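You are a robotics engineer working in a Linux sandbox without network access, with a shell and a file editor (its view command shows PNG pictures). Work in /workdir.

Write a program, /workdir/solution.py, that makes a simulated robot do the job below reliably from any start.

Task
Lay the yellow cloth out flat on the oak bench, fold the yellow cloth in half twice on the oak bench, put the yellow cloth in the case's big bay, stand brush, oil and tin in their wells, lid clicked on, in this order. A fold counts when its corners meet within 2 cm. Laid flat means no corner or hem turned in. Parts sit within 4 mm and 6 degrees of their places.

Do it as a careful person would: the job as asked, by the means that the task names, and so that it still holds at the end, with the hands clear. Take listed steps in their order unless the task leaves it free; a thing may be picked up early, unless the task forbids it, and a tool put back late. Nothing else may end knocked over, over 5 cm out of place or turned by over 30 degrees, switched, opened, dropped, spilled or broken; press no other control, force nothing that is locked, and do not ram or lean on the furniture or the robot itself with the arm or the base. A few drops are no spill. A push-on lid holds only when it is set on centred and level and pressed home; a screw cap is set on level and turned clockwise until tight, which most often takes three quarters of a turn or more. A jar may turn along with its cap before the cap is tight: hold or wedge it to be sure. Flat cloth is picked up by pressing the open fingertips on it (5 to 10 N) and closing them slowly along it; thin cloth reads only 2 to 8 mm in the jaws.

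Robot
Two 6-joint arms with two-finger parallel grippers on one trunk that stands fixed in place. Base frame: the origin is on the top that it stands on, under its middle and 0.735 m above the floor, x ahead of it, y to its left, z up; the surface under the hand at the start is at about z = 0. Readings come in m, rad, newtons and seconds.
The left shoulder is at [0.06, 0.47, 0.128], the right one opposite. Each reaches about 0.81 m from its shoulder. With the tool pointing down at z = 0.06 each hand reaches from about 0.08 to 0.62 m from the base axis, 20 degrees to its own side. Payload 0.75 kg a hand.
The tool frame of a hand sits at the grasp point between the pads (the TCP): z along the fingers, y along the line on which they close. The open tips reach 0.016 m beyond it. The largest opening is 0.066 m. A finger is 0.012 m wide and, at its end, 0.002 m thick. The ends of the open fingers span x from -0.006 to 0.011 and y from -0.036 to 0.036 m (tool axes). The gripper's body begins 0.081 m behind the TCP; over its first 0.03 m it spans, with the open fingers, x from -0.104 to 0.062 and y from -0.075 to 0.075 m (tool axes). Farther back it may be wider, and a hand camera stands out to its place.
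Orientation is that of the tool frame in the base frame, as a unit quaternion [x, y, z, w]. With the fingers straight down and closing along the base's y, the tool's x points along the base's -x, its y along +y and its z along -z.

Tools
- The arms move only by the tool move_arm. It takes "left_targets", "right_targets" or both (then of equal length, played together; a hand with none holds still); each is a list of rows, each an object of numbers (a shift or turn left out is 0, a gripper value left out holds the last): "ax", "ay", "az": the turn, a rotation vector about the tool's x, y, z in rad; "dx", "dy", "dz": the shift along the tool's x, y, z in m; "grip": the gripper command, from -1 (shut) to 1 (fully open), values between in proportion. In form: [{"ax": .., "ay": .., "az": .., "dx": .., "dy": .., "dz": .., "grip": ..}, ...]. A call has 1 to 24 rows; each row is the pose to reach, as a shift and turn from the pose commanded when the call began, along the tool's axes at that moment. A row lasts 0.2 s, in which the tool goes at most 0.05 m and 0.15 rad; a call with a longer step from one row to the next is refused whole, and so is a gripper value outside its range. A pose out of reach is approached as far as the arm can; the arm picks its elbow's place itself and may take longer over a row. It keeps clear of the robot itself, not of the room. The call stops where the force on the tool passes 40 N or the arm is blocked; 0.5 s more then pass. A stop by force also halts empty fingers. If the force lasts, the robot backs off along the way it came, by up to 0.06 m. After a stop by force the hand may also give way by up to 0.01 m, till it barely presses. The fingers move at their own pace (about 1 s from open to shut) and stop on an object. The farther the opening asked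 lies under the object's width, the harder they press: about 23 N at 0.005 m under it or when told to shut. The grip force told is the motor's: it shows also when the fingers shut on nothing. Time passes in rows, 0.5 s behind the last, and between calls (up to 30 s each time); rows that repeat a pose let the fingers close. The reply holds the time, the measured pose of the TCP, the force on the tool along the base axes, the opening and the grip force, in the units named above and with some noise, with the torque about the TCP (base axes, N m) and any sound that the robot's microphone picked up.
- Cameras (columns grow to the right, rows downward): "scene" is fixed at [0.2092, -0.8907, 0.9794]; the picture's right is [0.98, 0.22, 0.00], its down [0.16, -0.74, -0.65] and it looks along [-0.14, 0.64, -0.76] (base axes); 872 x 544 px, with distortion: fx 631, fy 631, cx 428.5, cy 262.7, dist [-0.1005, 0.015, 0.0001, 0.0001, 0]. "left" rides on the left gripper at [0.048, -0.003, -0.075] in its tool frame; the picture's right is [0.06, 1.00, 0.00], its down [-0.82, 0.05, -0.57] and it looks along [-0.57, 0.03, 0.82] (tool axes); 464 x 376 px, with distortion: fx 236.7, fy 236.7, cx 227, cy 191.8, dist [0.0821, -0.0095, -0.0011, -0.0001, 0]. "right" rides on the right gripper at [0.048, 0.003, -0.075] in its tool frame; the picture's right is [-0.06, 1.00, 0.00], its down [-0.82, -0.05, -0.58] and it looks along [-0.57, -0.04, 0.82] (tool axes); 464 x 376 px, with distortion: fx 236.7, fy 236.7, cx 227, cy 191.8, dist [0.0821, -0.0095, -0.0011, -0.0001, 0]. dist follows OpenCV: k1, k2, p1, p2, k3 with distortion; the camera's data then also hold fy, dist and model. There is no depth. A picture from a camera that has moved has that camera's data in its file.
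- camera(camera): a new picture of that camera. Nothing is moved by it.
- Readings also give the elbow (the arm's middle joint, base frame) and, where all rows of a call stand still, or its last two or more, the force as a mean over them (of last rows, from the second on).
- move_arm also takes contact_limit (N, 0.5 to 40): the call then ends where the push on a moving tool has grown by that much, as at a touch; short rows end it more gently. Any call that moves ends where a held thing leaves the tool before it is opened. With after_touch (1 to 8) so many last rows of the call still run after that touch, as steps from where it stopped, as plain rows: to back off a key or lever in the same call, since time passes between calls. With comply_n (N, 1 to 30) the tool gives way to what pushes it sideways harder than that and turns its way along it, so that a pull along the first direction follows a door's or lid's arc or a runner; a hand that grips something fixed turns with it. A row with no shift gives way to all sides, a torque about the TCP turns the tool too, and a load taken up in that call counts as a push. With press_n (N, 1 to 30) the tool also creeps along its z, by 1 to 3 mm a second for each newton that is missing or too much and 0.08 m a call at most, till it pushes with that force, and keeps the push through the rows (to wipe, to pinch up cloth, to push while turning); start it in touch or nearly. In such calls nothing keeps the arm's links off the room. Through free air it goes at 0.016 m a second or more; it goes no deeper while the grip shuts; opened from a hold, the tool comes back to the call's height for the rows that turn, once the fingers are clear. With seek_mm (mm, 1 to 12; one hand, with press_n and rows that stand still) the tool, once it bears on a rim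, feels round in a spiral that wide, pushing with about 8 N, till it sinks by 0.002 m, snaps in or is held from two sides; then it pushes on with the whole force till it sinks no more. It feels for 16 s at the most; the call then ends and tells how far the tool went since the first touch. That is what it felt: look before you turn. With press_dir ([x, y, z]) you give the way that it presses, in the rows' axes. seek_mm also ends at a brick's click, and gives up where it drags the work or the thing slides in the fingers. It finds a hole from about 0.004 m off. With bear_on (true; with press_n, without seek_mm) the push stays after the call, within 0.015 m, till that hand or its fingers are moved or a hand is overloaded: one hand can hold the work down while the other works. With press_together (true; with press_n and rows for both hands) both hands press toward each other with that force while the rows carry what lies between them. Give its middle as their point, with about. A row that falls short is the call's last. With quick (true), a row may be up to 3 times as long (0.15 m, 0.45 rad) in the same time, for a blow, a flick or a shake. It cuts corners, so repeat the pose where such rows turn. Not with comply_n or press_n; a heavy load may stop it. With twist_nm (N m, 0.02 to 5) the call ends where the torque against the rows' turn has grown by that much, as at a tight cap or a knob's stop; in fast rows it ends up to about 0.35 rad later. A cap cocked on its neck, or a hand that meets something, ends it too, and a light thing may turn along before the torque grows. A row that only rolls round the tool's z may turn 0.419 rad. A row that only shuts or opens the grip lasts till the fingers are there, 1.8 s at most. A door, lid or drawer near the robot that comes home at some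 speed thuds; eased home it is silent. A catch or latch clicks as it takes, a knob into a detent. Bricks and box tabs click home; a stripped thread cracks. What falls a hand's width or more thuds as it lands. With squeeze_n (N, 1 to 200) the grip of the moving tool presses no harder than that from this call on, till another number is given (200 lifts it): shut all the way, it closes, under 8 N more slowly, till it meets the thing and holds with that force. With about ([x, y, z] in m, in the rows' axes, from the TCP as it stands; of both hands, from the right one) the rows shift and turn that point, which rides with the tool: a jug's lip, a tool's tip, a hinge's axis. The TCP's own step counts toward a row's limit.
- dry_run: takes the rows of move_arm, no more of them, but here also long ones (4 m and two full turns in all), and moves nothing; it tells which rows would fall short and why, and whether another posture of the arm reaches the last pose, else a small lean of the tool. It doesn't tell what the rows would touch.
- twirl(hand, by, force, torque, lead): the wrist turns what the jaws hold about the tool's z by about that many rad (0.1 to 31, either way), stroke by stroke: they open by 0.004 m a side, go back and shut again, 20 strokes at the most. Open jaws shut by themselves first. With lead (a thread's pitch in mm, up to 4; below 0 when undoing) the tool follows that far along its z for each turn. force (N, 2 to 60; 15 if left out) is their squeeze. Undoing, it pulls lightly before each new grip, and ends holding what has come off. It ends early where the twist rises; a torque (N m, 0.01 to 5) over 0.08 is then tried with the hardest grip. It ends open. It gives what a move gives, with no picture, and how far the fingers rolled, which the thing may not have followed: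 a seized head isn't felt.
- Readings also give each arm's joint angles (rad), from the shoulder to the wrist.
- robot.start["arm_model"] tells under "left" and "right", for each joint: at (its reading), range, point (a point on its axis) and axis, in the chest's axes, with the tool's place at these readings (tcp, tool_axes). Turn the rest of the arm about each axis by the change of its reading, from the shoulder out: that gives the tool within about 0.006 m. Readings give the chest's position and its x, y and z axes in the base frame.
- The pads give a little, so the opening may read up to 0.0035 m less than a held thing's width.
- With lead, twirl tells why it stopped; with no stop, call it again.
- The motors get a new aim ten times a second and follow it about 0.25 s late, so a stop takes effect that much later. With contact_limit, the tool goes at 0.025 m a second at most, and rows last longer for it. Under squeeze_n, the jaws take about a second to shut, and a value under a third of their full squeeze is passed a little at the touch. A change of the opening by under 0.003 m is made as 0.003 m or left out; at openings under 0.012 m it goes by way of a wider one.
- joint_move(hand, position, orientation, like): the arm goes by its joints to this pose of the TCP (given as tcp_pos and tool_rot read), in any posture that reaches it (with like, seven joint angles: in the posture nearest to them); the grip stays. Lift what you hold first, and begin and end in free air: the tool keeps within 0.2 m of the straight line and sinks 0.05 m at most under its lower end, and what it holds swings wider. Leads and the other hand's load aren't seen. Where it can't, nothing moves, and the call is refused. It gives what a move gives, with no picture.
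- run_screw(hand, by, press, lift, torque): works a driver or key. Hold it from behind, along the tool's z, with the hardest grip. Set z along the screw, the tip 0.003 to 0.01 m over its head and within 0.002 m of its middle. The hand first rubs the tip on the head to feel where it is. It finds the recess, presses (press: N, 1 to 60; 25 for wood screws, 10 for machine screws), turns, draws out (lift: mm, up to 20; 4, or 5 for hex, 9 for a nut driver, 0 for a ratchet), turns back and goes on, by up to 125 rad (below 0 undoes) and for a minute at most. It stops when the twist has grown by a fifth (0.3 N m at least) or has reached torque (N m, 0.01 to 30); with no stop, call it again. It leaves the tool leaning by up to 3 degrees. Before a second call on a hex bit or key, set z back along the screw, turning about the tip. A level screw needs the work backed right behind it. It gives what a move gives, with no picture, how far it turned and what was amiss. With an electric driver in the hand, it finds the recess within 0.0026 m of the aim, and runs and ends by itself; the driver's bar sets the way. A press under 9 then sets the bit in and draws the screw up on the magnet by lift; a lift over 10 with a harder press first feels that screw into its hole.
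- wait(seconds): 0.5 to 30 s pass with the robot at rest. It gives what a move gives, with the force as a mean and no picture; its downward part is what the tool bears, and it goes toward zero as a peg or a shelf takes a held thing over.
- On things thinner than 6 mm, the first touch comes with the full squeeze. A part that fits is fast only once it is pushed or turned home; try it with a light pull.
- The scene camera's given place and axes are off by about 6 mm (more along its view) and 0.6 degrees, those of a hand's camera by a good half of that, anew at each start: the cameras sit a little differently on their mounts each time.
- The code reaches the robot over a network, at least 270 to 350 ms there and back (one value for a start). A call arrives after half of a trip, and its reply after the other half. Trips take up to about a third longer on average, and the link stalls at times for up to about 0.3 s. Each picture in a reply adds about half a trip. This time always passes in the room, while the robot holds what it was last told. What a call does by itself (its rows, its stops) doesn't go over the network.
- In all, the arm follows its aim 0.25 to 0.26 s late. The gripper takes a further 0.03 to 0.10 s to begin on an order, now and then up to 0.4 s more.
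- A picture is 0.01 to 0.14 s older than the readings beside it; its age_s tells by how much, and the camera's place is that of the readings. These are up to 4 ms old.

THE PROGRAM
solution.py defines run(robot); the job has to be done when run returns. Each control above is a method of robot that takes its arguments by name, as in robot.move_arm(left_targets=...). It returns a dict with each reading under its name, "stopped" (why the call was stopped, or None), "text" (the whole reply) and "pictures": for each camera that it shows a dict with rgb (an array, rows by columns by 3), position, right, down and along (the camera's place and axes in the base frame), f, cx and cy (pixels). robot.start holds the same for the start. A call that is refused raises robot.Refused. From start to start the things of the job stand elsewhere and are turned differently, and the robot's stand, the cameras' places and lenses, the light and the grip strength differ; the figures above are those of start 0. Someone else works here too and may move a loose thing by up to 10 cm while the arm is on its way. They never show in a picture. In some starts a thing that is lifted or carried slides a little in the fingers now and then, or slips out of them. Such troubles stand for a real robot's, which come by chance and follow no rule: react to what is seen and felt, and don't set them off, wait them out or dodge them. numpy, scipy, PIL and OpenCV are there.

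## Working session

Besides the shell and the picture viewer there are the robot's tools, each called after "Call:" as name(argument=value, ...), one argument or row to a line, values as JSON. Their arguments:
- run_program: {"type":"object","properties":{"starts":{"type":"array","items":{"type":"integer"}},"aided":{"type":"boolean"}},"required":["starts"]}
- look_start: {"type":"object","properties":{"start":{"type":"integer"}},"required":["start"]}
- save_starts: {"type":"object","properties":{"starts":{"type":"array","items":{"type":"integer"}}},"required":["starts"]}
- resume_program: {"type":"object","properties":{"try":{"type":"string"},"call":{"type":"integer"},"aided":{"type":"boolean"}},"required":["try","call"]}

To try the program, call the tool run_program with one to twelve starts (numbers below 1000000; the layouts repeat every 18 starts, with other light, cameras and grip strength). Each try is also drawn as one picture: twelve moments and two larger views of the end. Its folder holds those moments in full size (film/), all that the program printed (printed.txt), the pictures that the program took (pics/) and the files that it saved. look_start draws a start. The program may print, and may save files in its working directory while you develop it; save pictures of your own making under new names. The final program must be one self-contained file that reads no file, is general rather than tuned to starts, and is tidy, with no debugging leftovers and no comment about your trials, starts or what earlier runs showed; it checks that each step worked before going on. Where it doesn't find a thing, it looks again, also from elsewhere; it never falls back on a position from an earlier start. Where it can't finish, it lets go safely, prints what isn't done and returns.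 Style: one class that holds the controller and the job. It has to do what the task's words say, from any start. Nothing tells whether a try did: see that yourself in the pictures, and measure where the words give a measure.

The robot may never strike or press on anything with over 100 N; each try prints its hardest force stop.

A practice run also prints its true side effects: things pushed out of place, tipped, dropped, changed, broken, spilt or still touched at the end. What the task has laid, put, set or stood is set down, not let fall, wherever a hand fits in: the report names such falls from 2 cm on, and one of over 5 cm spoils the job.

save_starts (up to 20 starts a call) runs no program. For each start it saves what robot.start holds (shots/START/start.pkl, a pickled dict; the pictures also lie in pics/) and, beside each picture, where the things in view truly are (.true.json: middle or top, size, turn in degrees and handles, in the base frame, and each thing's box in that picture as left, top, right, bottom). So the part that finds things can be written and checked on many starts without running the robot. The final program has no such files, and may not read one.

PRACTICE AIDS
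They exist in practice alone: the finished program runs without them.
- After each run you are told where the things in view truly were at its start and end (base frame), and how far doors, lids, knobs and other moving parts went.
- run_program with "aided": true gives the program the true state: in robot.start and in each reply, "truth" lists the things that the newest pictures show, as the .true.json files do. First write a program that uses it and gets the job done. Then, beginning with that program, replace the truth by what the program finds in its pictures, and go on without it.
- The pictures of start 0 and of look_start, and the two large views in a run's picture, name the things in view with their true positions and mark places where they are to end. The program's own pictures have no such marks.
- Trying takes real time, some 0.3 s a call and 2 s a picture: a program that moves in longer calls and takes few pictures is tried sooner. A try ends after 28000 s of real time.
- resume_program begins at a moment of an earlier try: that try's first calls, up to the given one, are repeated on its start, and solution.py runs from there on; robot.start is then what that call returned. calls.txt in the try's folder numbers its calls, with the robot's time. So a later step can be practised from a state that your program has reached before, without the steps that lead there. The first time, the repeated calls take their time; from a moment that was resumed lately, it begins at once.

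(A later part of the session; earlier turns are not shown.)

```bash
cd /workdir; cat dev/parts/00_head.py dev/parts/10_motion.py
```

```text
"""Lay out and fold the cloth, then pack cloth, brush, oil and tin into the care case.

The joint readings are off by some degrees, so the program first calibrates both arms and all
cameras on the case. From then on every pose is the true pose of the middle between the fingertips.
"""
from itertools import combinations, product
from types import SimpleNamespace

import cv2
import numpy as np
from scipy.ndimage import gaussian_filter1d, map_coordinates, minimum_filter1d
from scipy.optimize import least_squares
from scipy.spatial.transform import Rotation

HANDS = ("left", "right")
UP = np.array([0.0, 0.0, 1.0])

# The robot.
TIP = np.array([0.003, 0.0, 0.016])  # middle between the fingertips, tool frame
OPEN = 0.066
FINGERS_DOWN = np.diag([-1.0, 1.0, -1.0])
VIEW_ANGLE = 0.38  # between the fingers' direction and the camera's best line of sight
ELBOW_LIMIT = 0.555  # the bench stands in a corner: an elbow's y stays under this
# Balls (x, y, z, radius; from the fingertips, tool axes) that enclose a gripper.
GRIPPER = np.array([[0, 0, -0.014, 0.018], [0.047, 0, -0.098, 0.018], [-0.085, 0, -0.125, 0.034], [-0.04, 0, -0.135, 0.025],
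                    [0, 0, -0.16, 0.04], [0, 0, -0.215, 0.045]]
                   + [[0, side * y, z, radius] for side in (1, -1) for y, z, radius in
                      ((0.022, -0.04, 0.026), (0.03, -0.075, 0.027), (0.052, -0.108, 0.028), (0.018, -0.112, 0.033))])
MAST_RADIUS = 0.05  # the trunk's mast stands on the origin
BACK_WALL = 0.61
# Spread of an arm's errors: joint offsets, base shift, turn and shift of the camera on its mount.
ARM_SPREAD = np.r_[np.radians([2, 1, 1, 3, 2, 2]), [0.005] * 3, [0.007] * 3, [0.004] * 3]
SCENE_SPREAD = np.r_[[0.012] * 3, [0.008] * 3]

# The case in its own frame: x points from the wells to the big bay.
CASE_HALF = (0.158, 0.114)
CASE_WALL, CASE_RIM, CASE_FLOOR, CASE_BLOCK = 0.004, 0.031, 0.004, 0.020
BAY_MIDDLE = np.array([0.047, 0.0, CASE_FLOOR])
WELLS = {"brush": (-0.1115, -0.068, 0.022), "oil": (-0.1115, -0.005, 0.016), "tin": (-0.1115, 0.065, 0.027)}

# The things: radius, height, and the height and width at which the fingertips take them.
THINGS = {"brush": SimpleNamespace(radius=0.021, height=0.064, hold=0.02, width=0.042),
          "oil": SimpleNamespace(radius=0.015, height=0.080, hold=0.03, width=0.030),
          "tin": SimpleNamespace(radius=0.026, height=0.025, hold=0.018, width=0.052),
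          "lid": SimpleNamespace(radius=0.0285, height=0.012, hold=0.003, width=0.057)}

# The cloth.
CLOTH_SIDE = 0.30
LAYER = 0.002  # thickness of the cloth
INSET = (0.018, 0.011)  # a pinched corner lies so far ahead of the fingertips and to the outside of them
CLOTH_SPOT = np.array([0.29, 0.045])  # the middle of the bench, where both hands reach
MAP_RANGE = ((-0.1, 0.63), (-0.42, 0.48))  # of the bench, mapped at 1 mm


class Unfinished(Exception):
    """A step could not be done."""


def turn(vector):
    """Rotation matrix of a rotation vector."""
    return cv2.Rodrigues(np.asarray(vector, float))[0]


def turn_of(matrix):
    """Rotation vector of a rotation matrix."""
    return Rotation.from_matrix(matrix).as_rotvec()


def about_y(angle):
    c, s = np.cos(angle), np.sin(angle)
    return np.array([[c, 0, s], [0, 1, 0], [-s, 0, c]])


def about_z(angle):
    c, s = np.cos(angle), np.sin(angle)
    return np.array([[c, -s, 0], [s, c, 0], [0, 0, 1]])


def unit(vector):
    vector = np.asarray(vector, float)
    return vector / (np.linalg.norm(vector, axis=-1, keepdims=True) + 1e-12)


def norm(vector):
    return np.linalg.norm(vector, axis=-1)


def heading(vector):
    return float(np.arctan2(vector[1], vector[0]))


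def along(angle):
    return np.array([np.cos(angle), np.sin(angle)])


def wrap(angle):
    return (angle + np.pi) % (2 * np.pi) - np.pi


def at(xy, z):
    return np.array([xy[0], xy[1], z], float)


def hand_down(yaw, lean=(0.0, 0.0)):
    """Fingers down and closing across `yaw`, which the camera faces; `lean` tips them that way (rad)."""
    return turn([lean[1], -lean[0], 0.0]) @ about_z(yaw) @ FINGERS_DOWN


def hand_viewing(tip, target, yaw):
    """A hand at `tip` whose camera has `target` in the clear part of its picture, short of the fingers."""
    way = np.asarray(target) - tip
    aside = VIEW_ANGLE - np.arctan2(0.048, norm(way) + 0.091)
    return hand_down(yaw, unit(way[:2]) * np.arctan2(norm(way[:2]), -way[2])) @ about_y(aside)


def project(view, points):
    """Pixels at which a view shows points of the base frame."""
    local = (np.asarray(points, float) - view.pos) @ view.rot
    depth = np.maximum(local[..., 2], 1e-3)
    x, y = local[..., 0] / depth, local[..., 1] / depth
    r2 = np.minimum(x * x + y * y, 3.0)
    k1, k2, p1, p2, k3 = view.dist
    radial = 1 + r2 * (k1 + r2 * (k2 + r2 * k3))
    u = x * radial + 2 * p1 * x * y + p2 * (r2 + 2 * x * x)
    v = y * radial + 2 * p2 * x * y + p1 * (r2 + 2 * y * y)
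    return np.stack([view.lens[0, 0] * u + view.lens[0, 2], view.lens[1, 1] * v + view.lens[1, 2]], -1)


def on_plane(view, pixels, z):
    """Points at height z that a view shows at these pixels."""
    flat = cv2.undistortPoints(np.asarray(pixels, float).reshape(-1, 1, 2), view.lens, view.dist).reshape(-1, 2)
    rays = np.c_[flat, np.ones(len(flat))] @ view.rot.T
    return view.pos + rays * ((z - view.pos[2]) / np.minimum(rays[:, 2], -1e-3))[:, None]


def sample(image, pixels, outside=0.0):
    return map_coordinates(image, [pixels[..., 1], pixels[..., 0]], order=1, cval=outside, output=np.float32)


def in_picture(view, pixels, margin=3):
    height, width = view.rgb.shape[:2]
    return ((pixels > margin) & (pixels < [width - 1 - margin, height - 1 - margin])).all(-1)


def grid(x_range, y_range, step, z):
    """Points of a level plane as an array [ix, iy, 3]."""
    x, y = np.meshgrid(np.arange(*x_range, step), np.arange(*y_range, step), indexing="ij")
    return np.stack([x, y, np.full_like(x, z)], -1)


def disc(radius):
    return cv2.getStructuringElement(cv2.MORPH_ELLIPSE, (2 * radius + 1, 2 * radius + 1))


def edge_line(start, end, outward, count):
    """Points along a straight edge, its direction there, and the way to its outer side."""
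    points = np.linspace(start, end, count)
    return np.stack([points, np.tile(unit(np.subtract(end, start)), (count, 1)), np.tile(outward, (count, 1))])


def edge_ring(middle, radius, count):
    """The same for a level circle."""
    angles = np.linspace(0, 2 * np.pi, count, endpoint=False)
    outward = np.c_[np.cos(angles), np.sin(angles), np.zeros(count)]
    return np.stack([middle + radius * outward, np.cross(UP, outward), outward])


def find_edges(view, edges, image, reach, least, gate=None):
    """Where `image` rises most toward the outer side of each model edge point, within `reach` pixels.

    Returns which points were found, their pixels and the edge normals in the picture.
    """
    points, tangents, outward = edges
    pixels = project(view, points)
    ways = unit(project(view, points + 1e-3 * tangents) - pixels)
    normals = np.c_[-ways[:, 1], ways[:, 0]]
    normals *= np.sign(((project(view, points + 1e-3 * outward) - pixels) * normals).sum(1))[:, None]
    steps = np.arange(-reach, reach + 0.1, 0.5)
    across = normals[:, None]
    spots = pixels[:, None] + across * steps[:, None]
    rise = (sample(image, spots + across) - sample(image, spots - across)) * in_picture(view, spots)
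    if gate is not None:
        rise *= gate(spots, across)
    rows, best = np.arange(len(points)), rise.argmax(1)
    inner = np.clip(best, 1, len(steps) - 2)
    before, peak, after = (rise[rows, inner + k] for k in (-1, 0, 1))
    shift = steps[inner] + 0.5 * np.clip(0.5 * (before - after) / np.minimum(before - 2 * peak + after, -1e-6), -1, 1)
    found = (best == inner) & (peak > least) & (before > 0) & (after > 0) & ((points - view.pos) @ view.rot[:, 2] > 0.02)
    return found, pixels + normals * shift[:, None], normals


def balls(tip, rotation):
    return tip + GRIPPER[:, :3] @ rotation.T


def hands_gap(one, another):
    """Clear distance between two grippers at these poses."""
    return (norm(balls(*one)[:, None] - balls(*another)) - GRIPPER[:, 3] - GRIPPER[:, 3:]).min()


def room_gap(tip, rotation):
    """Clear distance of a gripper from the mast and from the wall behind the bench."""
    middles = balls(tip, rotation)
    return (np.minimum(norm(middles[:, :2]) - MAST_RADIUS, BACK_WALL - middles[:, 0]) - GRIPPER[:, 3]).min()


def finger_points(tip, rotation, opening):
    """Points on the outer sides of the fingers."""
    outline = np.array([[x, side * (opening / 2 + y), z] for side in (1, -1) for x in (-0.006, 0.006)
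                        for y, z in ((0.002, 0.0), (0.014, -0.011), (0.026, -0.021), (0.036, -0.03), (0.045, -0.038))])
    return tip + outline @ rotation.T


def other(hand):
    return HANDS[hand == "left"]


def map_points(cells):
    """Base-frame x, y of (row, column) cells of the bench's map."""
    return np.asarray(cells) * 0.001 + [MAP_RANGE[0][0], MAP_RANGE[1][0]]


def resample(outline, step=0.001):
    """A closed outline with evenly spaced points."""
    closed = np.vstack([outline, outline[:1]])
    run = np.r_[0, np.cumsum(norm(np.diff(closed, axis=0)))]
    even = np.arange(0, run[-1], step)
    return np.c_[np.interp(even, run, closed[:, 0]), np.interp(even, run, closed[:, 1])]


def tip_angles(outline, reach):
    """Inner angle at each point of an anticlockwise outline, between the points `reach` steps before and after."""
    ahead, behind = np.roll(outline, -reach, 0) - outline, np.roll(outline, reach, 0) - outline
    return np.arctan2(cross(ahead, behind), (ahead * behind).sum(1)) % (2 * np.pi)


def cross(a, b):
    return a[..., 0] * b[..., 1] - a[..., 1] * b[..., 0]


class Job:
    """The controller and the job."""

    def __init__(self, robot):
        self.robot = robot
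        self.reading = robot.start
        self.arms = {hand: self.describe_arm(hand) for hand in HANDS}
        self.errors = {"left": np.zeros(15), "right": np.zeros(15), "scene": np.zeros(6)}
        self.sightings = []
        self.wood = {}
        self.case = None
        self.places = {}
        self.feet = {}
        self.done = []
        self.released = []

    # ------------------------------------------------------------------ kinematics

    def describe_arm(self, hand):
        """Link sizes, joint ranges, camera mount and command state of one arm."""
        model = self.robot.start["arm_model"][hand]
        points = np.array(model["point"])
        sense = np.sign(model["axis"][0][2])
        upper = points[3] - points[1]
        crank = np.arcsin(upper[:2] @ along(sense * model["at"][0]) / norm(upper)) - model["at"][1]
        zero = np.array([0, crank, -crank, 0, 0, 0])
        position, rotation = self.read_tool(hand)
        picture = self.robot.start["pictures"][hand]
        camera_axes = np.column_stack([picture["right"], picture["down"], picture["along"]])
        return SimpleNamespace(
            shoulder=points[1] + self.robot.start["chest position"],
            links=(norm(upper), norm(points[5] - points[3]), norm(model["tcp"] - points[5])),
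            signs=np.array([sense, 1, 1, sense, 1, sense]),
            zero=zero,
            limits=np.array(model["range"])[[0, 1, 3, 4, 5, 6]] + zero[:, None],
            mount=(rotation.T @ (picture["position"] - position), turn(turn_of(rotation.T @ camera_axes))),
            command=(position, rotation),
            drift=np.zeros(6),
            goal=None,
        )

    def read_tool(self, hand):
        rotation = Rotation.from_quat(self.reading[f"{hand}_tool_rot"]).as_matrix()
        return np.array(self.reading[f"{hand}_tcp_pos"]), rotation

    def forward(self, hand, angles):
        """TCP pose at these joint angles."""
        arm = self.arms[hand]
        waist = about_z(angles[0])
        upper, fore = waist @ about_y(angles[1]), waist @ about_y(angles[1] + angles[2])
        tool = fore @ about_z(angles[3]) @ about_y(angles[4]) @ about_z(angles[5])
        return arm.shoulder + np.column_stack([upper[:, 2], fore[:, 2], tool[:, 2]]) @ arm.links, tool

    def inverse(self, hand, position, rotation):
        """Joint angles for a TCP pose, elbow up and wrist unflipped."""
        arm = self.arms[hand]
        upper, fore, tool = arm.links
        wrist = position - tool * rotation[:, 2] - arm.shoulder
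        waist = heading(wrist)
        elbow = np.arccos(np.clip((wrist @ wrist - upper**2 - fore**2) / (2 * upper * fore), -1, 1))
        lift = np.arctan2(norm(wrist[:2]), wrist[2]) - np.arctan2(fore * np.sin(elbow), upper + fore * np.cos(elbow))
        rest = (about_z(waist) @ about_y(lift + elbow)).T @ rotation
        return np.array([waist, lift, elbow, np.arctan2(rest[1, 2], rest[0, 2]),
                         np.arccos(np.clip(rest[2, 2], -1, 1)), np.arctan2(rest[2, 1], -rest[2, 0])])

    def true_tool(self, hand, angles, errors):
        position, rotation = self.forward(hand, angles + errors[:6])
        return position + errors[6:9], rotation

    def pose(self, hand):
        """True pose of the fingertips."""
        position, rotation = self.true_tool(hand, self.inverse(hand, *self.read_tool(hand)), self.errors[hand])
        return position + rotation @ TIP, rotation

    def angles_for(self, hand, tip, rotation):
        """Joint readings at which the fingertips truly have this pose."""
        errors = self.errors[hand]
        return self.inverse(hand, tip - rotation @ TIP - errors[6:9], rotation) - errors[:6]

    def slack(self, hand, tip, rotation):
        """How far (rad) this pose keeps the joints from their ends, the arm from a stretch, the elbow from the room."""
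        arm = self.arms[hand]
        angles = self.angles_for(hand, tip, rotation)
        elbow = arm.shoulder[1] + arm.links[0] * np.sin(angles[0]) * np.sin(angles[1])
        return min((angles - arm.limits[:, 0]).min(), (arm.limits[:, 1] - angles).min(),
                   angles[2] - 0.3, angles[4] - 0.2, 1.7 - abs(angles[3]), (ELBOW_LIMIT - elbow) / arm.links[0] + 0.05)

    def reachable(self, hand, tip, rotation, margin=0.1):
        """This rotation, leant to or from the shoulder as far as the arm needs it to hold the fingertips there."""
        axis = np.cross(unit(at(np.asarray(tip)[:2] - self.arms[hand].shoulder[:2], 0.0)), UP)
        best = (-np.inf, rotation)
        for lean, side in product(np.arange(0, 1.0, 0.05), (1, -1)):
            leant = turn(side * lean * axis) @ rotation
            best = max(best, (self.slack(hand, tip, leant), leant), key=lambda entry: entry[0])
            if best[0] > margin:
                break
        return best[1]

    def upright(self, hand, tip, yaw, lean=(0.0, 0.0)):
        """Fingers as nearly down as the arm can hold them there."""
        return self.reachable(hand, tip, hand_down(yaw, lean))

    def opening(self, hand):
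        return self.reading[f"{hand}_opening"]

    # ------------------------------------------------------------------ motion

    def call(self, control, **arguments):
        reply = getattr(self.robot, control)(**arguments)
        if "left_tcp_pos" in reply:
            self.reading = reply
        return reply

    def between(self, hand, start, end, count):
        """`count` poses on the straight way from one pose to another; big turns follow the joints."""
        first, last = self.angles_for(hand, *start), self.angles_for(hand, *end)
        change = turn_of(start[1].T @ end[1])
        poses = []
        for share in np.arange(1, count + 1) / count:
            if abs(last[5] - first[5]) > 2.0 or norm(change) > 2.0:
                rotation = self.true_tool(hand, first + share * (last - first), self.errors[hand])[1]
            else:
                rotation = start[1] @ turn(share * change)
            poses.append((start[0] + share * (end[0] - start[0]), rotation))
        return poses

    def rows_needed(self, hand, start, end, step):
        rotations = [start[1]] + [rotation for _, rotation in self.between(hand, start, end, 6)]
        sweep = 6 * max(norm(turn_of(a.T @ b)) for a, b in zip(rotations, rotations[1:]))
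        return max(1, int(np.ceil(max(norm(end[0] - start[0]) / step, sweep / 0.125))))

    def command_for(self, hand, angles, before):
        """Pose to command so that the soft joints, coming from `before`, end at `angles`."""
        arm = self.arms[hand]
        arm.drift = np.clip(arm.drift + (angles - before) / 0.004, -1, 1)
        out = np.sin(angles[1])
        sag = np.array([0, 0.013 + 0.014 * out, 0.007, 0, 0, 0])
        friction = np.array([0.002, 0.011 + 0.007 * out, 0.005, 0.001, 0.002, 0.002])
        return self.forward(hand, angles - sag + friction * arm.drift)

    def move(self, ways, step=0.04, free=True, **options):
        """Take the hands together through waypoints: {hand: [(tip, rotation[, opening]), ...]}.

        `free` says that nothing holds the hands back, so what they end off by is fed into the next move.
        Returns why the move stopped early, or None.
        """
        poses = {hand: [self.pose(hand)] for hand in ways}
        openings = {hand: [] for hand in ways}
        for points in zip(*ways.values()):
            ends = {hand: (np.asarray(point[0], float), point[1]) for hand, point in zip(ways, points)}
            count = max(self.rows_needed(hand, poses[hand][-1], ends[hand], step) for hand in ways)
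            for hand, point in zip(ways, points):
                poses[hand] += self.between(hand, poses[hand][-1], ends[hand], count)
                openings[hand] += [point[2] if len(point) > 2 else None] * count
        commands = {}
        for hand in ways:
            angles = [self.angles_for(hand, *pose) for pose in poses[hand]]
            commands[hand] = [(*self.command_for(hand, now, before), opening)
                              for before, now, opening in zip(angles, angles[1:], openings[hand])]
            self.arms[hand].goal = poses[hand][-1]
        stopped = self.send(commands, **options)
        if free and not stopped:
            for hand in ways:
                arm = self.arms[hand]
                off = self.pose(hand)[0] - arm.goal[0]
                if norm(off) < 0.03:
                    arm.command = (arm.command[0] + 0.7 * off, arm.command[1])
        return stopped

    def send(self, commands, **options):
        """Play commanded TCP poses {hand: [(position, rotation, opening), ...]} as rows of move_arm."""
        rows = {hand: [] for hand in commands}
        last = {hand: self.arms[hand].command for hand in commands}
        for targets in zip(*commands.values()):
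            changes = {hand: (target[0] - last[hand][0], turn_of(last[hand][1].T @ target[1]))
                       for hand, target in zip(commands, targets)}
            count = max(int(max(norm(shift) / 0.048, norm(spin) / 0.145)) + 1 for shift, spin in changes.values())
            for hand, target in zip(commands, targets):
                shift, spin = changes[hand]
                rows[hand] += [(last[hand][0] + shift * k / count, last[hand][1] @ turn(spin * k / count), target[2])
                               for k in range(1, count + 1)]
                last[hand] = target[:2]
        total = len(next(iter(rows.values())))
        size = int(np.ceil(total / np.ceil(total / 22)))
        for first in range(0, total, size):
            part = {hand: rows[hand][first:first + size] for hand in rows}
            reply = self.call("move_arm", **options,
                              **{f"{hand}_targets": [self.row(hand, *row) for row in part[hand]] for hand in part})
            for hand in part:
                self.track_command(hand, part[hand], reply)
            if reply["stopped"] or "hand out of reach" in reply["text"]:
                return reply["stopped"] or "out of reach"
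        return None

    def row(self, hand, position, rotation, opening):
        origin, axes = self.arms[hand].command
        values = np.r_[axes.T @ (position - origin), turn_of(axes.T @ rotation)]
        row = dict(zip(("dx", "dy", "dz", "ax", "ay", "az"), values.tolist()))
        if opening is not None:
            row["grip"] = float(np.clip(2 * opening / OPEN - 1, -1, 1))
        return row

    def track_command(self, hand, rows, reply):
        """Keep track of the commanded pose, which the readings do not tell."""
        arm = self.arms[hand]
        if f"{hand} hand out of reach" in reply["text"]:
            arm.command = self.read_tool(hand)
        elif reply["stopped"]:
            position, rotation = self.read_tool(hand)
            corners = [arm.command] + [row[:2] for row in rows]
            passed = [(a[0] + share * (b[0] - a[0]), a[1] @ turn(share * turn_of(a[1].T @ b[1])))
                      for a, b in zip(corners, corners[1:]) for share in np.linspace(0, 1, 9)]
            nearest = min(passed, key=lambda pose: norm(pose[0] - position) + 0.1 * norm(turn_of(pose[1].T @ rotation)))
            arm.command = nearest if norm(nearest[0] - position) < 0.02 else (position, rotation)
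        else:
            arm.command = rows[-1][:2]

    def go(self, hand, *points, **options):
        """One hand through waypoints."""
        return self.move({hand: list(points)}, **options)

    def route(self, hand, start, end, height):
        """Waypoints from one pose to another: up to `height`, round the shoulder, and down."""
        shoulder = self.arms[hand].shoulder[:2]
        ways = [tip[:2] - shoulder for tip, _ in (start, end)]
        first, last = (np.array([norm(way), heading(way), max(tip[2], height)]) for way, (tip, _) in zip(ways, (start, end)))
        count = max(1, int(np.ceil(max(norm(ways[1] - ways[0]) / 0.12, abs(last[1] - first[1]) / 0.35))))
        points = []
        for (radius, angle, z), (_, turned) in zip(np.linspace(first, last, count + 1),
                                                   [start] + self.between(hand, start, end, count)):
            point = at(shoulder + radius * along(angle), z)
            points.append((point, self.reachable(hand, point, turned, 0.05)))
        return points[int(start[0][2] > height - 0.005):len(points) - int(end[0][2] > height - 0.005)] + [end]

    def things_gap(self, tip, rotation, opening, spare=None):
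        """Clear distance of a gripper from the case and from the things on the bench, but for `spare`."""
        points = np.vstack([balls(tip, rotation)[1:], finger_points(tip, rotation, opening)])
        radii = np.r_[GRIPPER[1:, 3], np.zeros(len(points) - len(GRIPPER) + 1)]
        gaps = [np.maximum(norm(points[:, :2] - foot[:2]) - THINGS[name].radius, points[:, 2] - foot[2] - THINGS[name].height)
                for name, foot in self.feet.items() if name != spare]
        if self.case is not None:
            local = np.abs((points - at(self.case, 0.0)) @ about_z(self.case[2]))
            outside = (local[:, :2] - CASE_HALF).max(1)
            gaps.append(np.minimum(np.maximum(np.abs(outside + CASE_WALL / 2) - CASE_WALL / 2, points[:, 2] - CASE_RIM),
                                   np.maximum(outside, points[:, 2] - CASE_FLOOR)))
        return min(((gap - radii).min() for gap in gaps), default=1.0)

    def way_gap(self, hand, points):
        """Least clearance of a hand, once under way, along these waypoints."""
        there = self.pose(other(hand))
        poses = [self.pose(hand)]
        for point in points:
            poses += self.between(hand, poses[-1], point, 3)
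        return min(min(hands_gap(pose, there) - 0.01, room_gap(*pose), self.things_gap(*pose, OPEN),
                       self.slack(hand, *pose) + 0.01) for pose in poses[1:])

    def travel(self, hand, tip, rotation, opening=None, height=0.14, **options):
        """One hand to a pose, over whatever stands on the bench and round the other hand."""
        start, end = self.pose(hand), (np.asarray(tip, float), rotation)
        way = self.route(hand, start, end, height)
        gap = self.way_gap(hand, way)
        wanted = min(0.012, self.way_gap(hand, [start]), hands_gap(end, self.pose(other(hand))) - 0.01,
                     room_gap(*end), self.things_gap(*end, OPEN)) - 0.003
        for reach, rise, angle in product((0.07, 0.14), (0.02, 0.1), np.arange(8) * np.pi / 4):
            if gap >= wanted:
                break
            shift = at(reach * along(angle), rise)
            leave, arrive = (start[0] + shift, start[1]), (end[0] + shift, end[1])
            for detour in ([leave] + self.route(hand, leave, end, height), self.route(hand, start, arrive, height) + [end]):
                gap, way = max((gap, way), (self.way_gap(hand, detour), detour), key=lambda entry: entry[0])
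        if gap < wanted:
            self.note("tight way", hand, round(gap, 3), start[0], end[0], np.min([[hands_gap(p, self.pose(other(hand))), room_gap(*p), self.things_gap(*p, OPEN), self.slack(hand, *p)] for p in way], axis=0), self.angles_for(hand, *start), self.angles_for(hand, *end))
        return self.go(hand, *[(*point, opening) for point in way], **options)

    def settle(self, *hands, within=0.001, tries=3):
        """Trim the hands onto their goals."""
        for _ in range(tries):
            off = [hand for hand in hands if norm(self.pose(hand)[0] - self.arms[hand].goal[0]) > within]
            if not off:
                return
            self.move({hand: [self.arms[hand].goal] for hand in off})

    def set_jaws(self, hands, openings, **options):
        """Run the jaws through these openings while the hands keep their commanded poses."""
        return self.send({hand: [(*self.arms[hand].command, opening) for opening in openings] for hand in hands},
                         **options)

    def sync(self, hand):
        """Make the commanded pose known by a joint move to where the hand is."""
        arm = self.arms[hand]
        position, rotation = self.read_tool(hand)
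        joints = np.insert((self.inverse(hand, position, rotation) - arm.zero) * arm.signs, 2, 0.0)
        try:
            self.call("joint_move", hand=hand, position=position.tolist(),
                      orientation=Rotation.from_matrix(rotation).as_quat().tolist(), like=joints.tolist())
        except self.robot.Refused:
            pass
        arm.command = (position, rotation)
        arm.goal = self.pose(hand)
```

```bash
cd /workdir; cat dev/parts/20_calib.py dev/parts/30_cloth_see.py
```

```text
    # ------------------------------------------------------------------ pictures

    def look(self, camera):
        """A new view: the picture, its colours against those of the bench, and the camera's true pose."""
        picture = self.call("camera", camera=camera)["pictures"][camera]
        return self.make_view(camera, picture)

    def make_view(self, camera, picture):
        axes = np.column_stack([picture["right"], picture["down"], picture["along"]])
        view = SimpleNamespace(
            camera=camera, rgb=np.asarray(picture["rgb"]), dist=np.array(picture.get("dist", np.zeros(5)), float),
            lens=np.array([[picture["f"], 0, picture["cx"]], [0, picture.get("fy", picture["f"]), picture["cy"]],
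                           [0, 0, 1]], float),
            given=(np.array(picture["position"], float), turn(turn_of(axes))))
        if camera in HANDS:
            offset, mount = self.arms[camera].mount
            rotation = view.given[1] @ mount.T
            view.angles = self.inverse(camera, view.given[0] - rotation @ offset, rotation)
            view.opening = self.opening(camera)
        self.locate(view, self.errors[camera])
        self.colour(view)
        return view

    def locate(self, view, errors):
        """Set a view's camera pose for these calibration errors."""
        if view.camera in HANDS:
            offset, mount = self.arms[view.camera].mount
            view.tool = position, rotation = self.true_tool(view.camera, view.angles, errors)
            view.pos = position + rotation @ (offset + errors[12:15])
            view.rot = rotation @ turn(errors[9:12]) @ mount
        else:
            view.pos, view.rot = view.given[0] + errors[3:], turn(errors[:3]) @ view.given[1]

    def colour(self, view):
        """Add maps of brightness, redness and yellowness relative to the bench's wood, and of the robot."""
        smooth = cv2.GaussianBlur(view.rgb.astype(np.float32), (0, 0), 0.7)
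        red, green, blue = np.moveaxis(np.log(smooth + 6), -1, 0)
        fingers = self.finger_mask(view) if view.camera in HANDS else np.zeros(red.shape, np.uint8)
        bench = project(view, grid((0.0, 0.55), (-0.5, 0.55), 0.005, 0.0).reshape(-1, 3))
        bench = bench[in_picture(view, bench) & (sample(fingers, bench) == 0)]
        tones = np.c_[sample(red - green, bench), sample(green - blue, bench), sample(green, bench)]
        if view.camera not in self.wood:
            self.wood[view.camera] = np.median(tones[(tones[:, 0] > 0.15) & (tones[:, 1] < 0.75)], axis=0)
        wood = self.wood[view.camera].copy()
        tones = tones[(np.abs(tones[:, :2] - wood[:2]) < [0.08, 0.12]).all(1)]
        if len(tones) > 50:
            wood[2] = np.median(tones[:, 2])
        view.light = smooth[..., 1] / np.exp(wood[2])
        view.redness, view.yellowness = red - green - wood[0], green - blue - wood[1]
        view.case_red = ((view.redness - view.yellowness > 0.3) & (view.redness > 0.06)).astype(np.uint8)
        grey = (view.light < 0.75) & (view.redness < -0.1) & (view.yellowness < -0.12)
        view.robot = cv2.dilate(cv2.morphologyEx(grey.astype(np.uint8), cv2.MORPH_OPEN, disc(1)), disc(2)) | fingers

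    def finger_mask(self, view):
        """The part of a hand camera's picture that its own fingers cover."""
        mask = np.zeros(view.rgb.shape[:2], np.uint8)
        position, rotation = view.tool
        for side in (-1, 1):
            outline = np.array([[0.008, 0.045, -0.022], [0.008, 0.0255, -0.005], [0.008, 0.002, 0.016],
                                [0.008, 0, 0.016], [-0.0019, 0, 0.016], [-0.0079, 0, -0.02], [-0.0135, 0, -0.054],
                                [-0.0135, 0.03, -0.054], [0.0, 0.06, -0.04]])
            outline[:, 1] = side * (outline[:, 1] + view.opening / 2)
            points = np.vstack([np.linspace(a, b, 4) for a, b in zip(outline, outline[1:])])
            cv2.fillPoly(mask, [np.round(project(view, position + points @ rotation.T)).astype(np.int32)], 1)
        if view.opening < 0.01:
            cv2.fillConvexPoly(mask, cv2.convexHull(cv2.findNonZero(mask)), 1)
        return cv2.dilate(mask, disc(3))

    # ------------------------------------------------------------------ calibration

    def from_case(self, points, case=None):
        """Base-frame position of points given in the case's frame."""
        x, y, yaw = self.case if case is None else case
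        return np.asarray(points) @ about_z(yaw).T + [x, y, 0.0]

    def case_edges(self, view):
        """Borders of the case's red parts as this view sees them, in the case's frame."""
        eye = (view.pos - at(self.case, 0.0)) @ about_z(self.case[2])
        long, wide = CASE_HALF
        inner_long, inner_wide = long - CASE_WALL, wide - CASE_WALL
        edges = []
        for side in (1, -1):
            z = 0.0 if side * eye[0] > long else CASE_RIM
            edges.append(edge_line([side * long, -0.1, z], [side * long, 0.1, z], [side, 0, 0], 20))
            z = 0.0 if side * eye[1] > wide else CASE_RIM
            edges.append(edge_line([-0.145, side * wide, z], [0.145, side * wide, z], [0, side, 0], 28))
            z = (CASE_FLOOR if side > 0 else CASE_BLOCK) if side * eye[0] < inner_long else CASE_RIM
            edges.append(edge_line([side * inner_long, -0.085, z], [side * inner_long, 0.085, z], [-side, 0, 0], 16))
            for start, end, floor, count in ((-0.03, 0.13, CASE_FLOOR, 16), (-0.14, -0.08, CASE_BLOCK, 6)):
                z = floor if side * eye[1] < inner_wide else CASE_RIM
                edges.append(edge_line([start, side * inner_wide, z], [end, side * inner_wide, z], [0, -side, 0], count))
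        edges += [edge_ring(np.array([x, y, CASE_BLOCK]), radius, 24) for x, y, radius in WELLS.values()]
        return np.concatenate(edges, axis=1)

    def sight_case(self, view, reach):
        """Match the case's edges in a view."""
        def gate(spots, across):
            clear = sample(view.robot, spots) < 0.3
            if reach > 4:
                inside = np.maximum.reduce([sample(view.case_red, spots - k * across) for k in (2, 4, 7)])
                return clear & (inside > 0.5) & (sample(view.case_red, spots + 3 * across) < 0.5)
            return clear

        local = self.case_edges(view)
        edges = local @ about_z(self.case[2]).T
        edges[0] = self.from_case(local[0])
        found, pixels, normals = find_edges(view, edges, view.light, reach, 0.05, gate)
        return SimpleNamespace(view=view, thing="case", points=local[0][found], pixels=pixels[found],
                               normals=normals[found])

    def sight_fingers(self, view, reach):
        """Match the outline of the open fingertips, which ties the camera to the gripper."""
        edges = []
        for side in (-1, 1):
            y = side * view.opening / 2
            edges += [edge_line([0.006, y, 0.016], [0.0001, y, 0.016], [0, -side, 0], 6),
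                      edge_line([-0.0025, y, 0.0124], [-0.0079, y, -0.02], [0, -side, 0], 10),
                      edge_line([0.008, y + side * 0.0055, 0.01285], [0.008, y + side * 0.0255, -0.005], [0, 0, 1], 8)]
        local = np.concatenate(edges, axis=1)
        position, rotation = view.tool
        edges = local @ rotation.T
        edges[0] += position
        found, pixels, normals = find_edges(view, edges, np.minimum(view.light, 1.0), reach, 0.08)
        return SimpleNamespace(view=view, thing="fingers", points=local[0][found], pixels=pixels[found],
                               normals=normals[found])

    def misfit(self, sighting, case, places):
        """Pixel distances between the edges found in a sighting and those of the model."""
        if sighting.thing == "case":
            points = self.from_case(sighting.points, case)
        elif sighting.thing == "fingers":
            points = sighting.view.tool[0] + sighting.points @ sighting.view.tool[1].T
        else:
            points = sighting.points + at(places[sighting.thing], 0.0)
        return ((project(sighting.view, points) - sighting.pixels) * sighting.normals).sum(1)

    def adjust(self, sightings, tolerance=1.0, rounds=8):
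        """Fit the errors of arms and cameras, and the places of the things seen, to these sightings."""
        cameras = [camera for camera in self.errors if any(s.view.camera == camera for s in sightings)]
        things = [thing for thing in self.places if any(s.thing == thing for s in sightings)]
        start = [self.case] + [self.errors[camera] for camera in cameras] + [self.places[thing] for thing in things]
        spread = np.concatenate([[0.05, 0.05, 0.2]] + [ARM_SPREAD if c in HANDS else SCENE_SPREAD for c in cameras]
                                + [[0.05, 0.05]] * len(things))
        expected = np.concatenate([self.case] + [0 * self.errors[c] for c in cameras] + [self.places[t] for t in things])
        cuts = np.cumsum([len(part) for part in start])[:-1]

        def unpack(values):
            case, *rest = np.split(values, cuts)
            return case, dict(zip(cameras, rest)), dict(zip(things, rest[len(cameras):]))

        def residuals(values):
            case, errors, places = unpack(values)
            parts = [2.0 * (values - expected) / spread]
            for sighting in sightings:
                self.locate(sighting.view, errors[sighting.view.camera])
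                off = self.misfit(sighting, case, places) / tolerance
                parts.append(np.sign(off) * np.sqrt(np.log1p(off**2)))
            return np.concatenate(parts)

        values = least_squares(residuals, np.concatenate(start), x_scale=spread, max_nfev=rounds).x
        self.case, errors, places = unpack(values)
        self.errors.update(errors)
        self.places.update(places)
        for sighting in sightings:
            self.locate(sighting.view, self.errors[sighting.view.camera])

    def match_case(self, view, reaches):
        """Find the case's edges in a view whose pose is still rough, by a fit of that camera alone."""
        guess = (view.pos, view.rot)
        best = None
        tilts = [(0, 0)] + [(a, b) for a in (-0.07, 0, 0.07) for b in (-0.07, 0, 0.07) if (a or b) and reaches[0] > 20]
        for tilt in tilts:
            change = np.r_[guess[1] @ [*tilt, 0.0], np.zeros(3)]

            def residuals(values, sighting=None, weight=1.0):
                view.pos, view.rot = guess[0] + values[3:], turn(values[:3]) @ guess[1]
                if sighting:
                    return np.r_[self.misfit(sighting, self.case, None), weight * values / np.repeat([0.06, 0.02], 3)]

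            for reach in reaches:
                residuals(change)
                sighting = self.sight_case(view, reach)
                fit = least_squares(residuals, change, loss="cauchy", f_scale=max(0.5, reach / 6), x_scale=0.01,
                                    args=(sighting, reach / 4), max_nfev=12)
                change = fit.x
            good = np.abs(fit.fun[:-6]) < 1.2
            if best is None or good.sum() > len(best.points):
                best = sighting
                best.points, best.pixels, best.normals = sighting.points[good], sighting.pixels[good], sighting.normals[good]
        view.pos, view.rot = guess
        return best

    def spot_case(self, view):
        """Rough pose of the case from the red that a view shows, or None."""
        step = 0.004
        points = grid((-0.3, 0.8), (-0.75, 0.8), step, CASE_BLOCK)
        pixels = project(view, points)
        red = sample(view.case_red, pixels)
        seen = in_picture(view, pixels) & (sample(view.robot, pixels) < 0.5)
        evidence = (seen * (red - 0.15)).astype(np.float32)
        offsets = grid((-0.22, 0.221), (-0.22, 0.221), step, 0.0)
        best = (0.0, None)
        for yaw in np.radians(np.arange(0, 360, 4)):
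            local = offsets @ about_z(yaw)
            border = np.max(np.abs(local[..., :2]) - CASE_HALF, axis=-1)
            pattern = np.where(np.abs(border + 0.002) < 0.009, 1.0, np.where(border < 0.03, -0.3, 0.0))
            for x, y, radius in WELLS.values():
                pattern[norm(local[..., :2] - [x, y]) < radius] = 1.0
            scores = cv2.matchTemplate(evidence, pattern.astype(np.float32), cv2.TM_CCORR)
            ix, iy = np.unravel_index(scores.argmax(), scores.shape)
            if scores[ix, iy] > best[0]:
                best = (scores[ix, iy], np.r_[points[ix, iy, :2] + 0.22, wrap(yaw)])
        return best[1] if best[0] > 250 else None

    def aim(self, hand, tip, target, yaw):
        """Aim a hand's camera from `tip` at `target`, as near to this yaw as the joints allow."""
        tip = np.asarray(tip, float)
        for shift in (0.0, 0.3, -0.3, 0.6, -0.6):
            rotation = hand_viewing(tip, target, yaw + shift)
            if self.slack(hand, tip, rotation) > 0.05:
                return not self.travel(hand, tip, rotation, OPEN, height=0.1)
        return False

    def calibrate_on(self, hand, stations):
        """Look at the case from these (tip, target, yaw) and refit the calibration after each view."""
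        used = 0
        for tip, target, yaw in stations:
            if not self.aim(hand, tip, target, yaw):
                continue
            self.call("wait", seconds=0.5)
            view = self.look(hand)
            if not used:
                for reach in (14, 8, 3):
                    fingers = self.sight_fingers(view, reach)
                    self.adjust([fingers], tolerance=reach / 3)
                self.sightings.append(fingers)
                self.colour(view)
            sighting = self.match_case(view, (30, 15, 8, 4, 3) if used < 2 else (15, 8, 4, 3))
            if len(sighting.points) > 60:
                used += 1
                self.sightings += [sighting, self.sight_fingers(view, 3)]
                self.adjust(self.sightings, tolerance=6.0, rounds=4)
                self.adjust(self.sightings, rounds=5)
        if used < 3:
            raise Unfinished(f"the {hand} arm could not be calibrated on the case")

    def calibrate(self):
        for hand in HANDS:
            self.sync(hand)
        self.park(*HANDS)
        view = self.look("scene")
        self.case = self.spot_case(view)
        if self.case is None:
            raise Unfinished("the case was not found")
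        self.sightings.append(self.match_case(view, (12, 8, 4, 3)))
        self.adjust(self.sightings, tolerance=4.0)
        self.adjust(self.sightings)
        yaw = self.case[2]
        spot = self.from_case
        self.calibrate_on("right", [(spot([0.0, 0, 0.23]), spot([-0.02, 0, 0]), yaw),
                                    (spot([-0.11, 0, 0.10]), spot([-0.10, 0, 0]), yaw),
                                    (spot([-0.09, -0.02, 0.12]), spot([-0.09, 0.01, 0]), yaw + 1.5),
                                    (spot([0.14, 0.0, 0.18]), spot([0.02, 0, 0]), yaw + 2.6),
                                    (spot([0.14, 0.15, 0.2]), spot([0.12, 0.12, 0]), yaw - 1.9),
                                    (spot([-0.05, 0.22, 0.16]), spot([-0.04, 0.18, 0]), yaw - 1.3)])
        self.park("right")
        self.calibrate_on("left", [(spot([0.0, 0.2, 0.2]), spot([0.0, 0.0, 0]), yaw - 1.57),
                                   (spot([-0.07, 0.18, 0.11]), spot([-0.04, 0.04, 0]), yaw - 0.9),
                                   (spot([0.14, 0.27, 0.16]), spot([0.0, 0.02, 0]), yaw - 2.3),
                                   (spot([0.05, 0.4, 0.25]), spot([0.02, 0.15, 0]), yaw - 1.4),
                                   (spot([-0.05, 0.44, 0.15]), spot([-0.02, 0.25, 0]), yaw - 1.4)])

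    def park(self, *hands):
        """Take hands to their own ends of the bench, out of the other's way and of the scene camera's."""
        for hand in hands:
            yaw = -0.3 * (hand == "right")
            tip = at(self.arms[hand].shoulder[:2] + 0.36 * along(yaw), 0.22)
            if norm(self.pose(hand)[0] - tip) > 0.02:
                self.travel(hand, tip, hand_down(yaw))

    # ------------------------------------------------------------------ seeing the cloth

    def map_cloth(self, views, z=0.003):
        """The cloth's outline from above, as these views show it, or None."""
        points = grid(*MAP_RANGE, 0.001, z)
        total, weights, close = (np.zeros(points.shape[:2], np.float32) for _ in range(3))
        for view in views:
            pixels = project(view, points)
            rays = view.pos - points
            steep = rays[..., 2] / norm(rays)
            seen = in_picture(view, pixels) & (sample(view.robot, pixels) < 0.5) & (rays @ view.rot[:, 2] < 0)
            weight = seen * steep**8 / rays[..., 2] ** 3
            total += weight * sample(view.yellowness - view.redness, pixels)
            weights += weight
            if view.camera in HANDS:
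                close = np.maximum(close, seen * steep)
        yellow = total / (weights + 1e-9)
        count, labels = cv2.connectedComponents(cv2.morphologyEx((yellow > 0.34).astype(np.uint8), cv2.MORPH_OPEN, disc(1)))
        strong = np.bincount(labels[yellow > 0.55], minlength=count)
        strong[0] = 0
        if strong.max() < 3000:
            return None
        parts = np.isin(labels, np.flatnonzero((strong > 150) & (strong > 0.4 * np.bincount(labels.ravel()))))
        joined = cv2.morphologyEx((parts | (labels == strong.argmax())).astype(np.uint8), cv2.MORPH_CLOSE, disc(3))
        border = max(cv2.findContours(joined, cv2.RETR_EXTERNAL, cv2.CHAIN_APPROX_NONE)[0], key=cv2.contourArea)
        mask = cv2.fillPoly(np.zeros_like(joined), [border], 1)
        outline = resample(gaussian_filter1d(map_points(border[:, 0, ::-1]), 1.2, axis=0, mode="wrap"))
        area = cross(outline, np.roll(outline, -1, 0)).sum() / 2
        rim = cv2.morphologyEx(mask, cv2.MORPH_GRADIENT, disc(8))
        return SimpleNamespace(outline=outline if area > 0 else outline[::-1], area=abs(area), mask=mask, views=views,
                               middle=map_points(np.argwhere(mask).mean(0)), unseen=rim & (close < 0.8))

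    def look_down(self, hand, spot, height):
        """A view of a spot from above it; the other hand makes room."""
        tip = at(spot, height)
        toward = heading(spot - self.arms[hand].shoulder[:2])
        choices = [(tip - at(back * along(toward), 0.0), toward + shift) for back in np.arange(0.0, 0.25, 0.03)
                   for shift in (0.0, 0.8, -0.8)]
        poses = [(point, hand_viewing(point, at(spot, 0.0), yaw)) for point, yaw in choices]
        pose = next((pose for pose in poses if self.slack(hand, *pose) > 0.05 and room_gap(*pose) > 0.01), None)
        if pose is None:
            return None
        self.make_room(other(hand), pose)
        self.travel(hand, *pose, OPEN)
        return self.look(hand)

    def make_room(self, hand, pose):
        """Park this hand if it is near a pose that the other one is to take."""
        if hands_gap(self.pose(hand), pose) < 0.12 or norm(self.pose(hand)[0][:2] - pose[0][:2]) < 0.3:
            self.park(hand)

    def survey_cloth(self, spot=None, z=0.003):
        """Map the cloth, looking down on it until all of its outline is seen."""
        views = [self.look("scene")]
        cloth = self.map_cloth(views, z)
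        spots = [cloth.middle] if spot is None and cloth else [] if spot is None else [spot]
        spots += [CLOTH_SPOT + [0.0, y] for y in (0.0, 0.2, -0.2)]
        for _ in range(6):
            hand = "left" if spots[0][1] > -0.03 else "right"
            view = self.look_down(hand, spots.pop(0), 0.27)
            views += [view] if view else []
            cloth = self.map_cloth(views, z)
            if cloth:
                count, _, stats, middles = cv2.connectedComponentsWithStats(cloth.unseen)
                if count == 1 or stats[1:, 4].max() < 150:
                    break
                spots = [map_points(middles[1 + stats[1:, 4].argmax(), ::-1])]
            elif not spots:
                break
        if cloth is None:
            raise Unfinished("the cloth was not found")
        return cloth

    def cloth_tips(self, cloth):
        """Tips of the outline: place, way inward, and how much each looks like a true corner."""
        outline = cloth.outline
        fine, middle, coarse = (tip_angles(outline, reach) for reach in (7, 15, 30))
        blend = fine + middle + 0.5 * coarse
        tips = []
        for k in np.flatnonzero((blend == minimum_filter1d(blend, 41, mode="wrap")) & (middle < 2.6)):
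            ahead, behind = (unit(outline[(k + step) % len(outline)] - outline[k]) for step in (28, -28))
            inward = heading(ahead) + coarse[k] / 2
            score = -2.0 * max(0, fine[k] - 1.8) - 1.5 * max(0, middle[k] - 1.75) - max(0, abs(coarse[k] - 1.55) - 0.25)
            tips.append(SimpleNamespace(point=outline[k], inward=wrap(inward), score=score,
                                        angles=(fine[k], middle[k], coarse[k])))
        return tips

    def fit_box(self, cloth):
        """The outline as a four-sided figure: its corners, and how far the outline strays from it."""
        outline = cloth.outline
        corners = cv2.boxPoints(cv2.minAreaRect((outline * 1000).astype(np.float32))).astype(float) / 1000
        if cross(corners[1] - corners[0], corners[2] - corners[1]) < 0:
            corners = corners[::-1]
        marks = [int(norm(outline - corner).argmin()) for corner in corners]
        lines, bulge = [], 0.0
        for start, end in zip(marks, np.roll(marks, -1)):
            side = np.roll(outline, -start, 0)[:(end - start) % len(outline)]
            if len(side) < 40:
                return None
            line = cv2.fitLine(side[12:-12].astype(np.float32), cv2.DIST_L1, 0, 1e-4, 1e-4).ravel().astype(float)
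            lines.append((line[2:], line[:2]))
            bulge = max(bulge, np.abs(cross(line[:2], side[12:-12] - line[2:])).max())
        corners = np.array([p + d * cross(q - p, e) / (cross(d, e) + 1e-9)
                            for (p, d), (q, e) in zip(lines, lines[-1:] + lines[:-1])])
        return SimpleNamespace(corners=corners, tips=outline[marks], bulge=bulge,
                               sides=norm(np.roll(corners, -1, 0) - corners),
                               blunt=np.array([norm(outline - corner).min() for corner in corners]))
```

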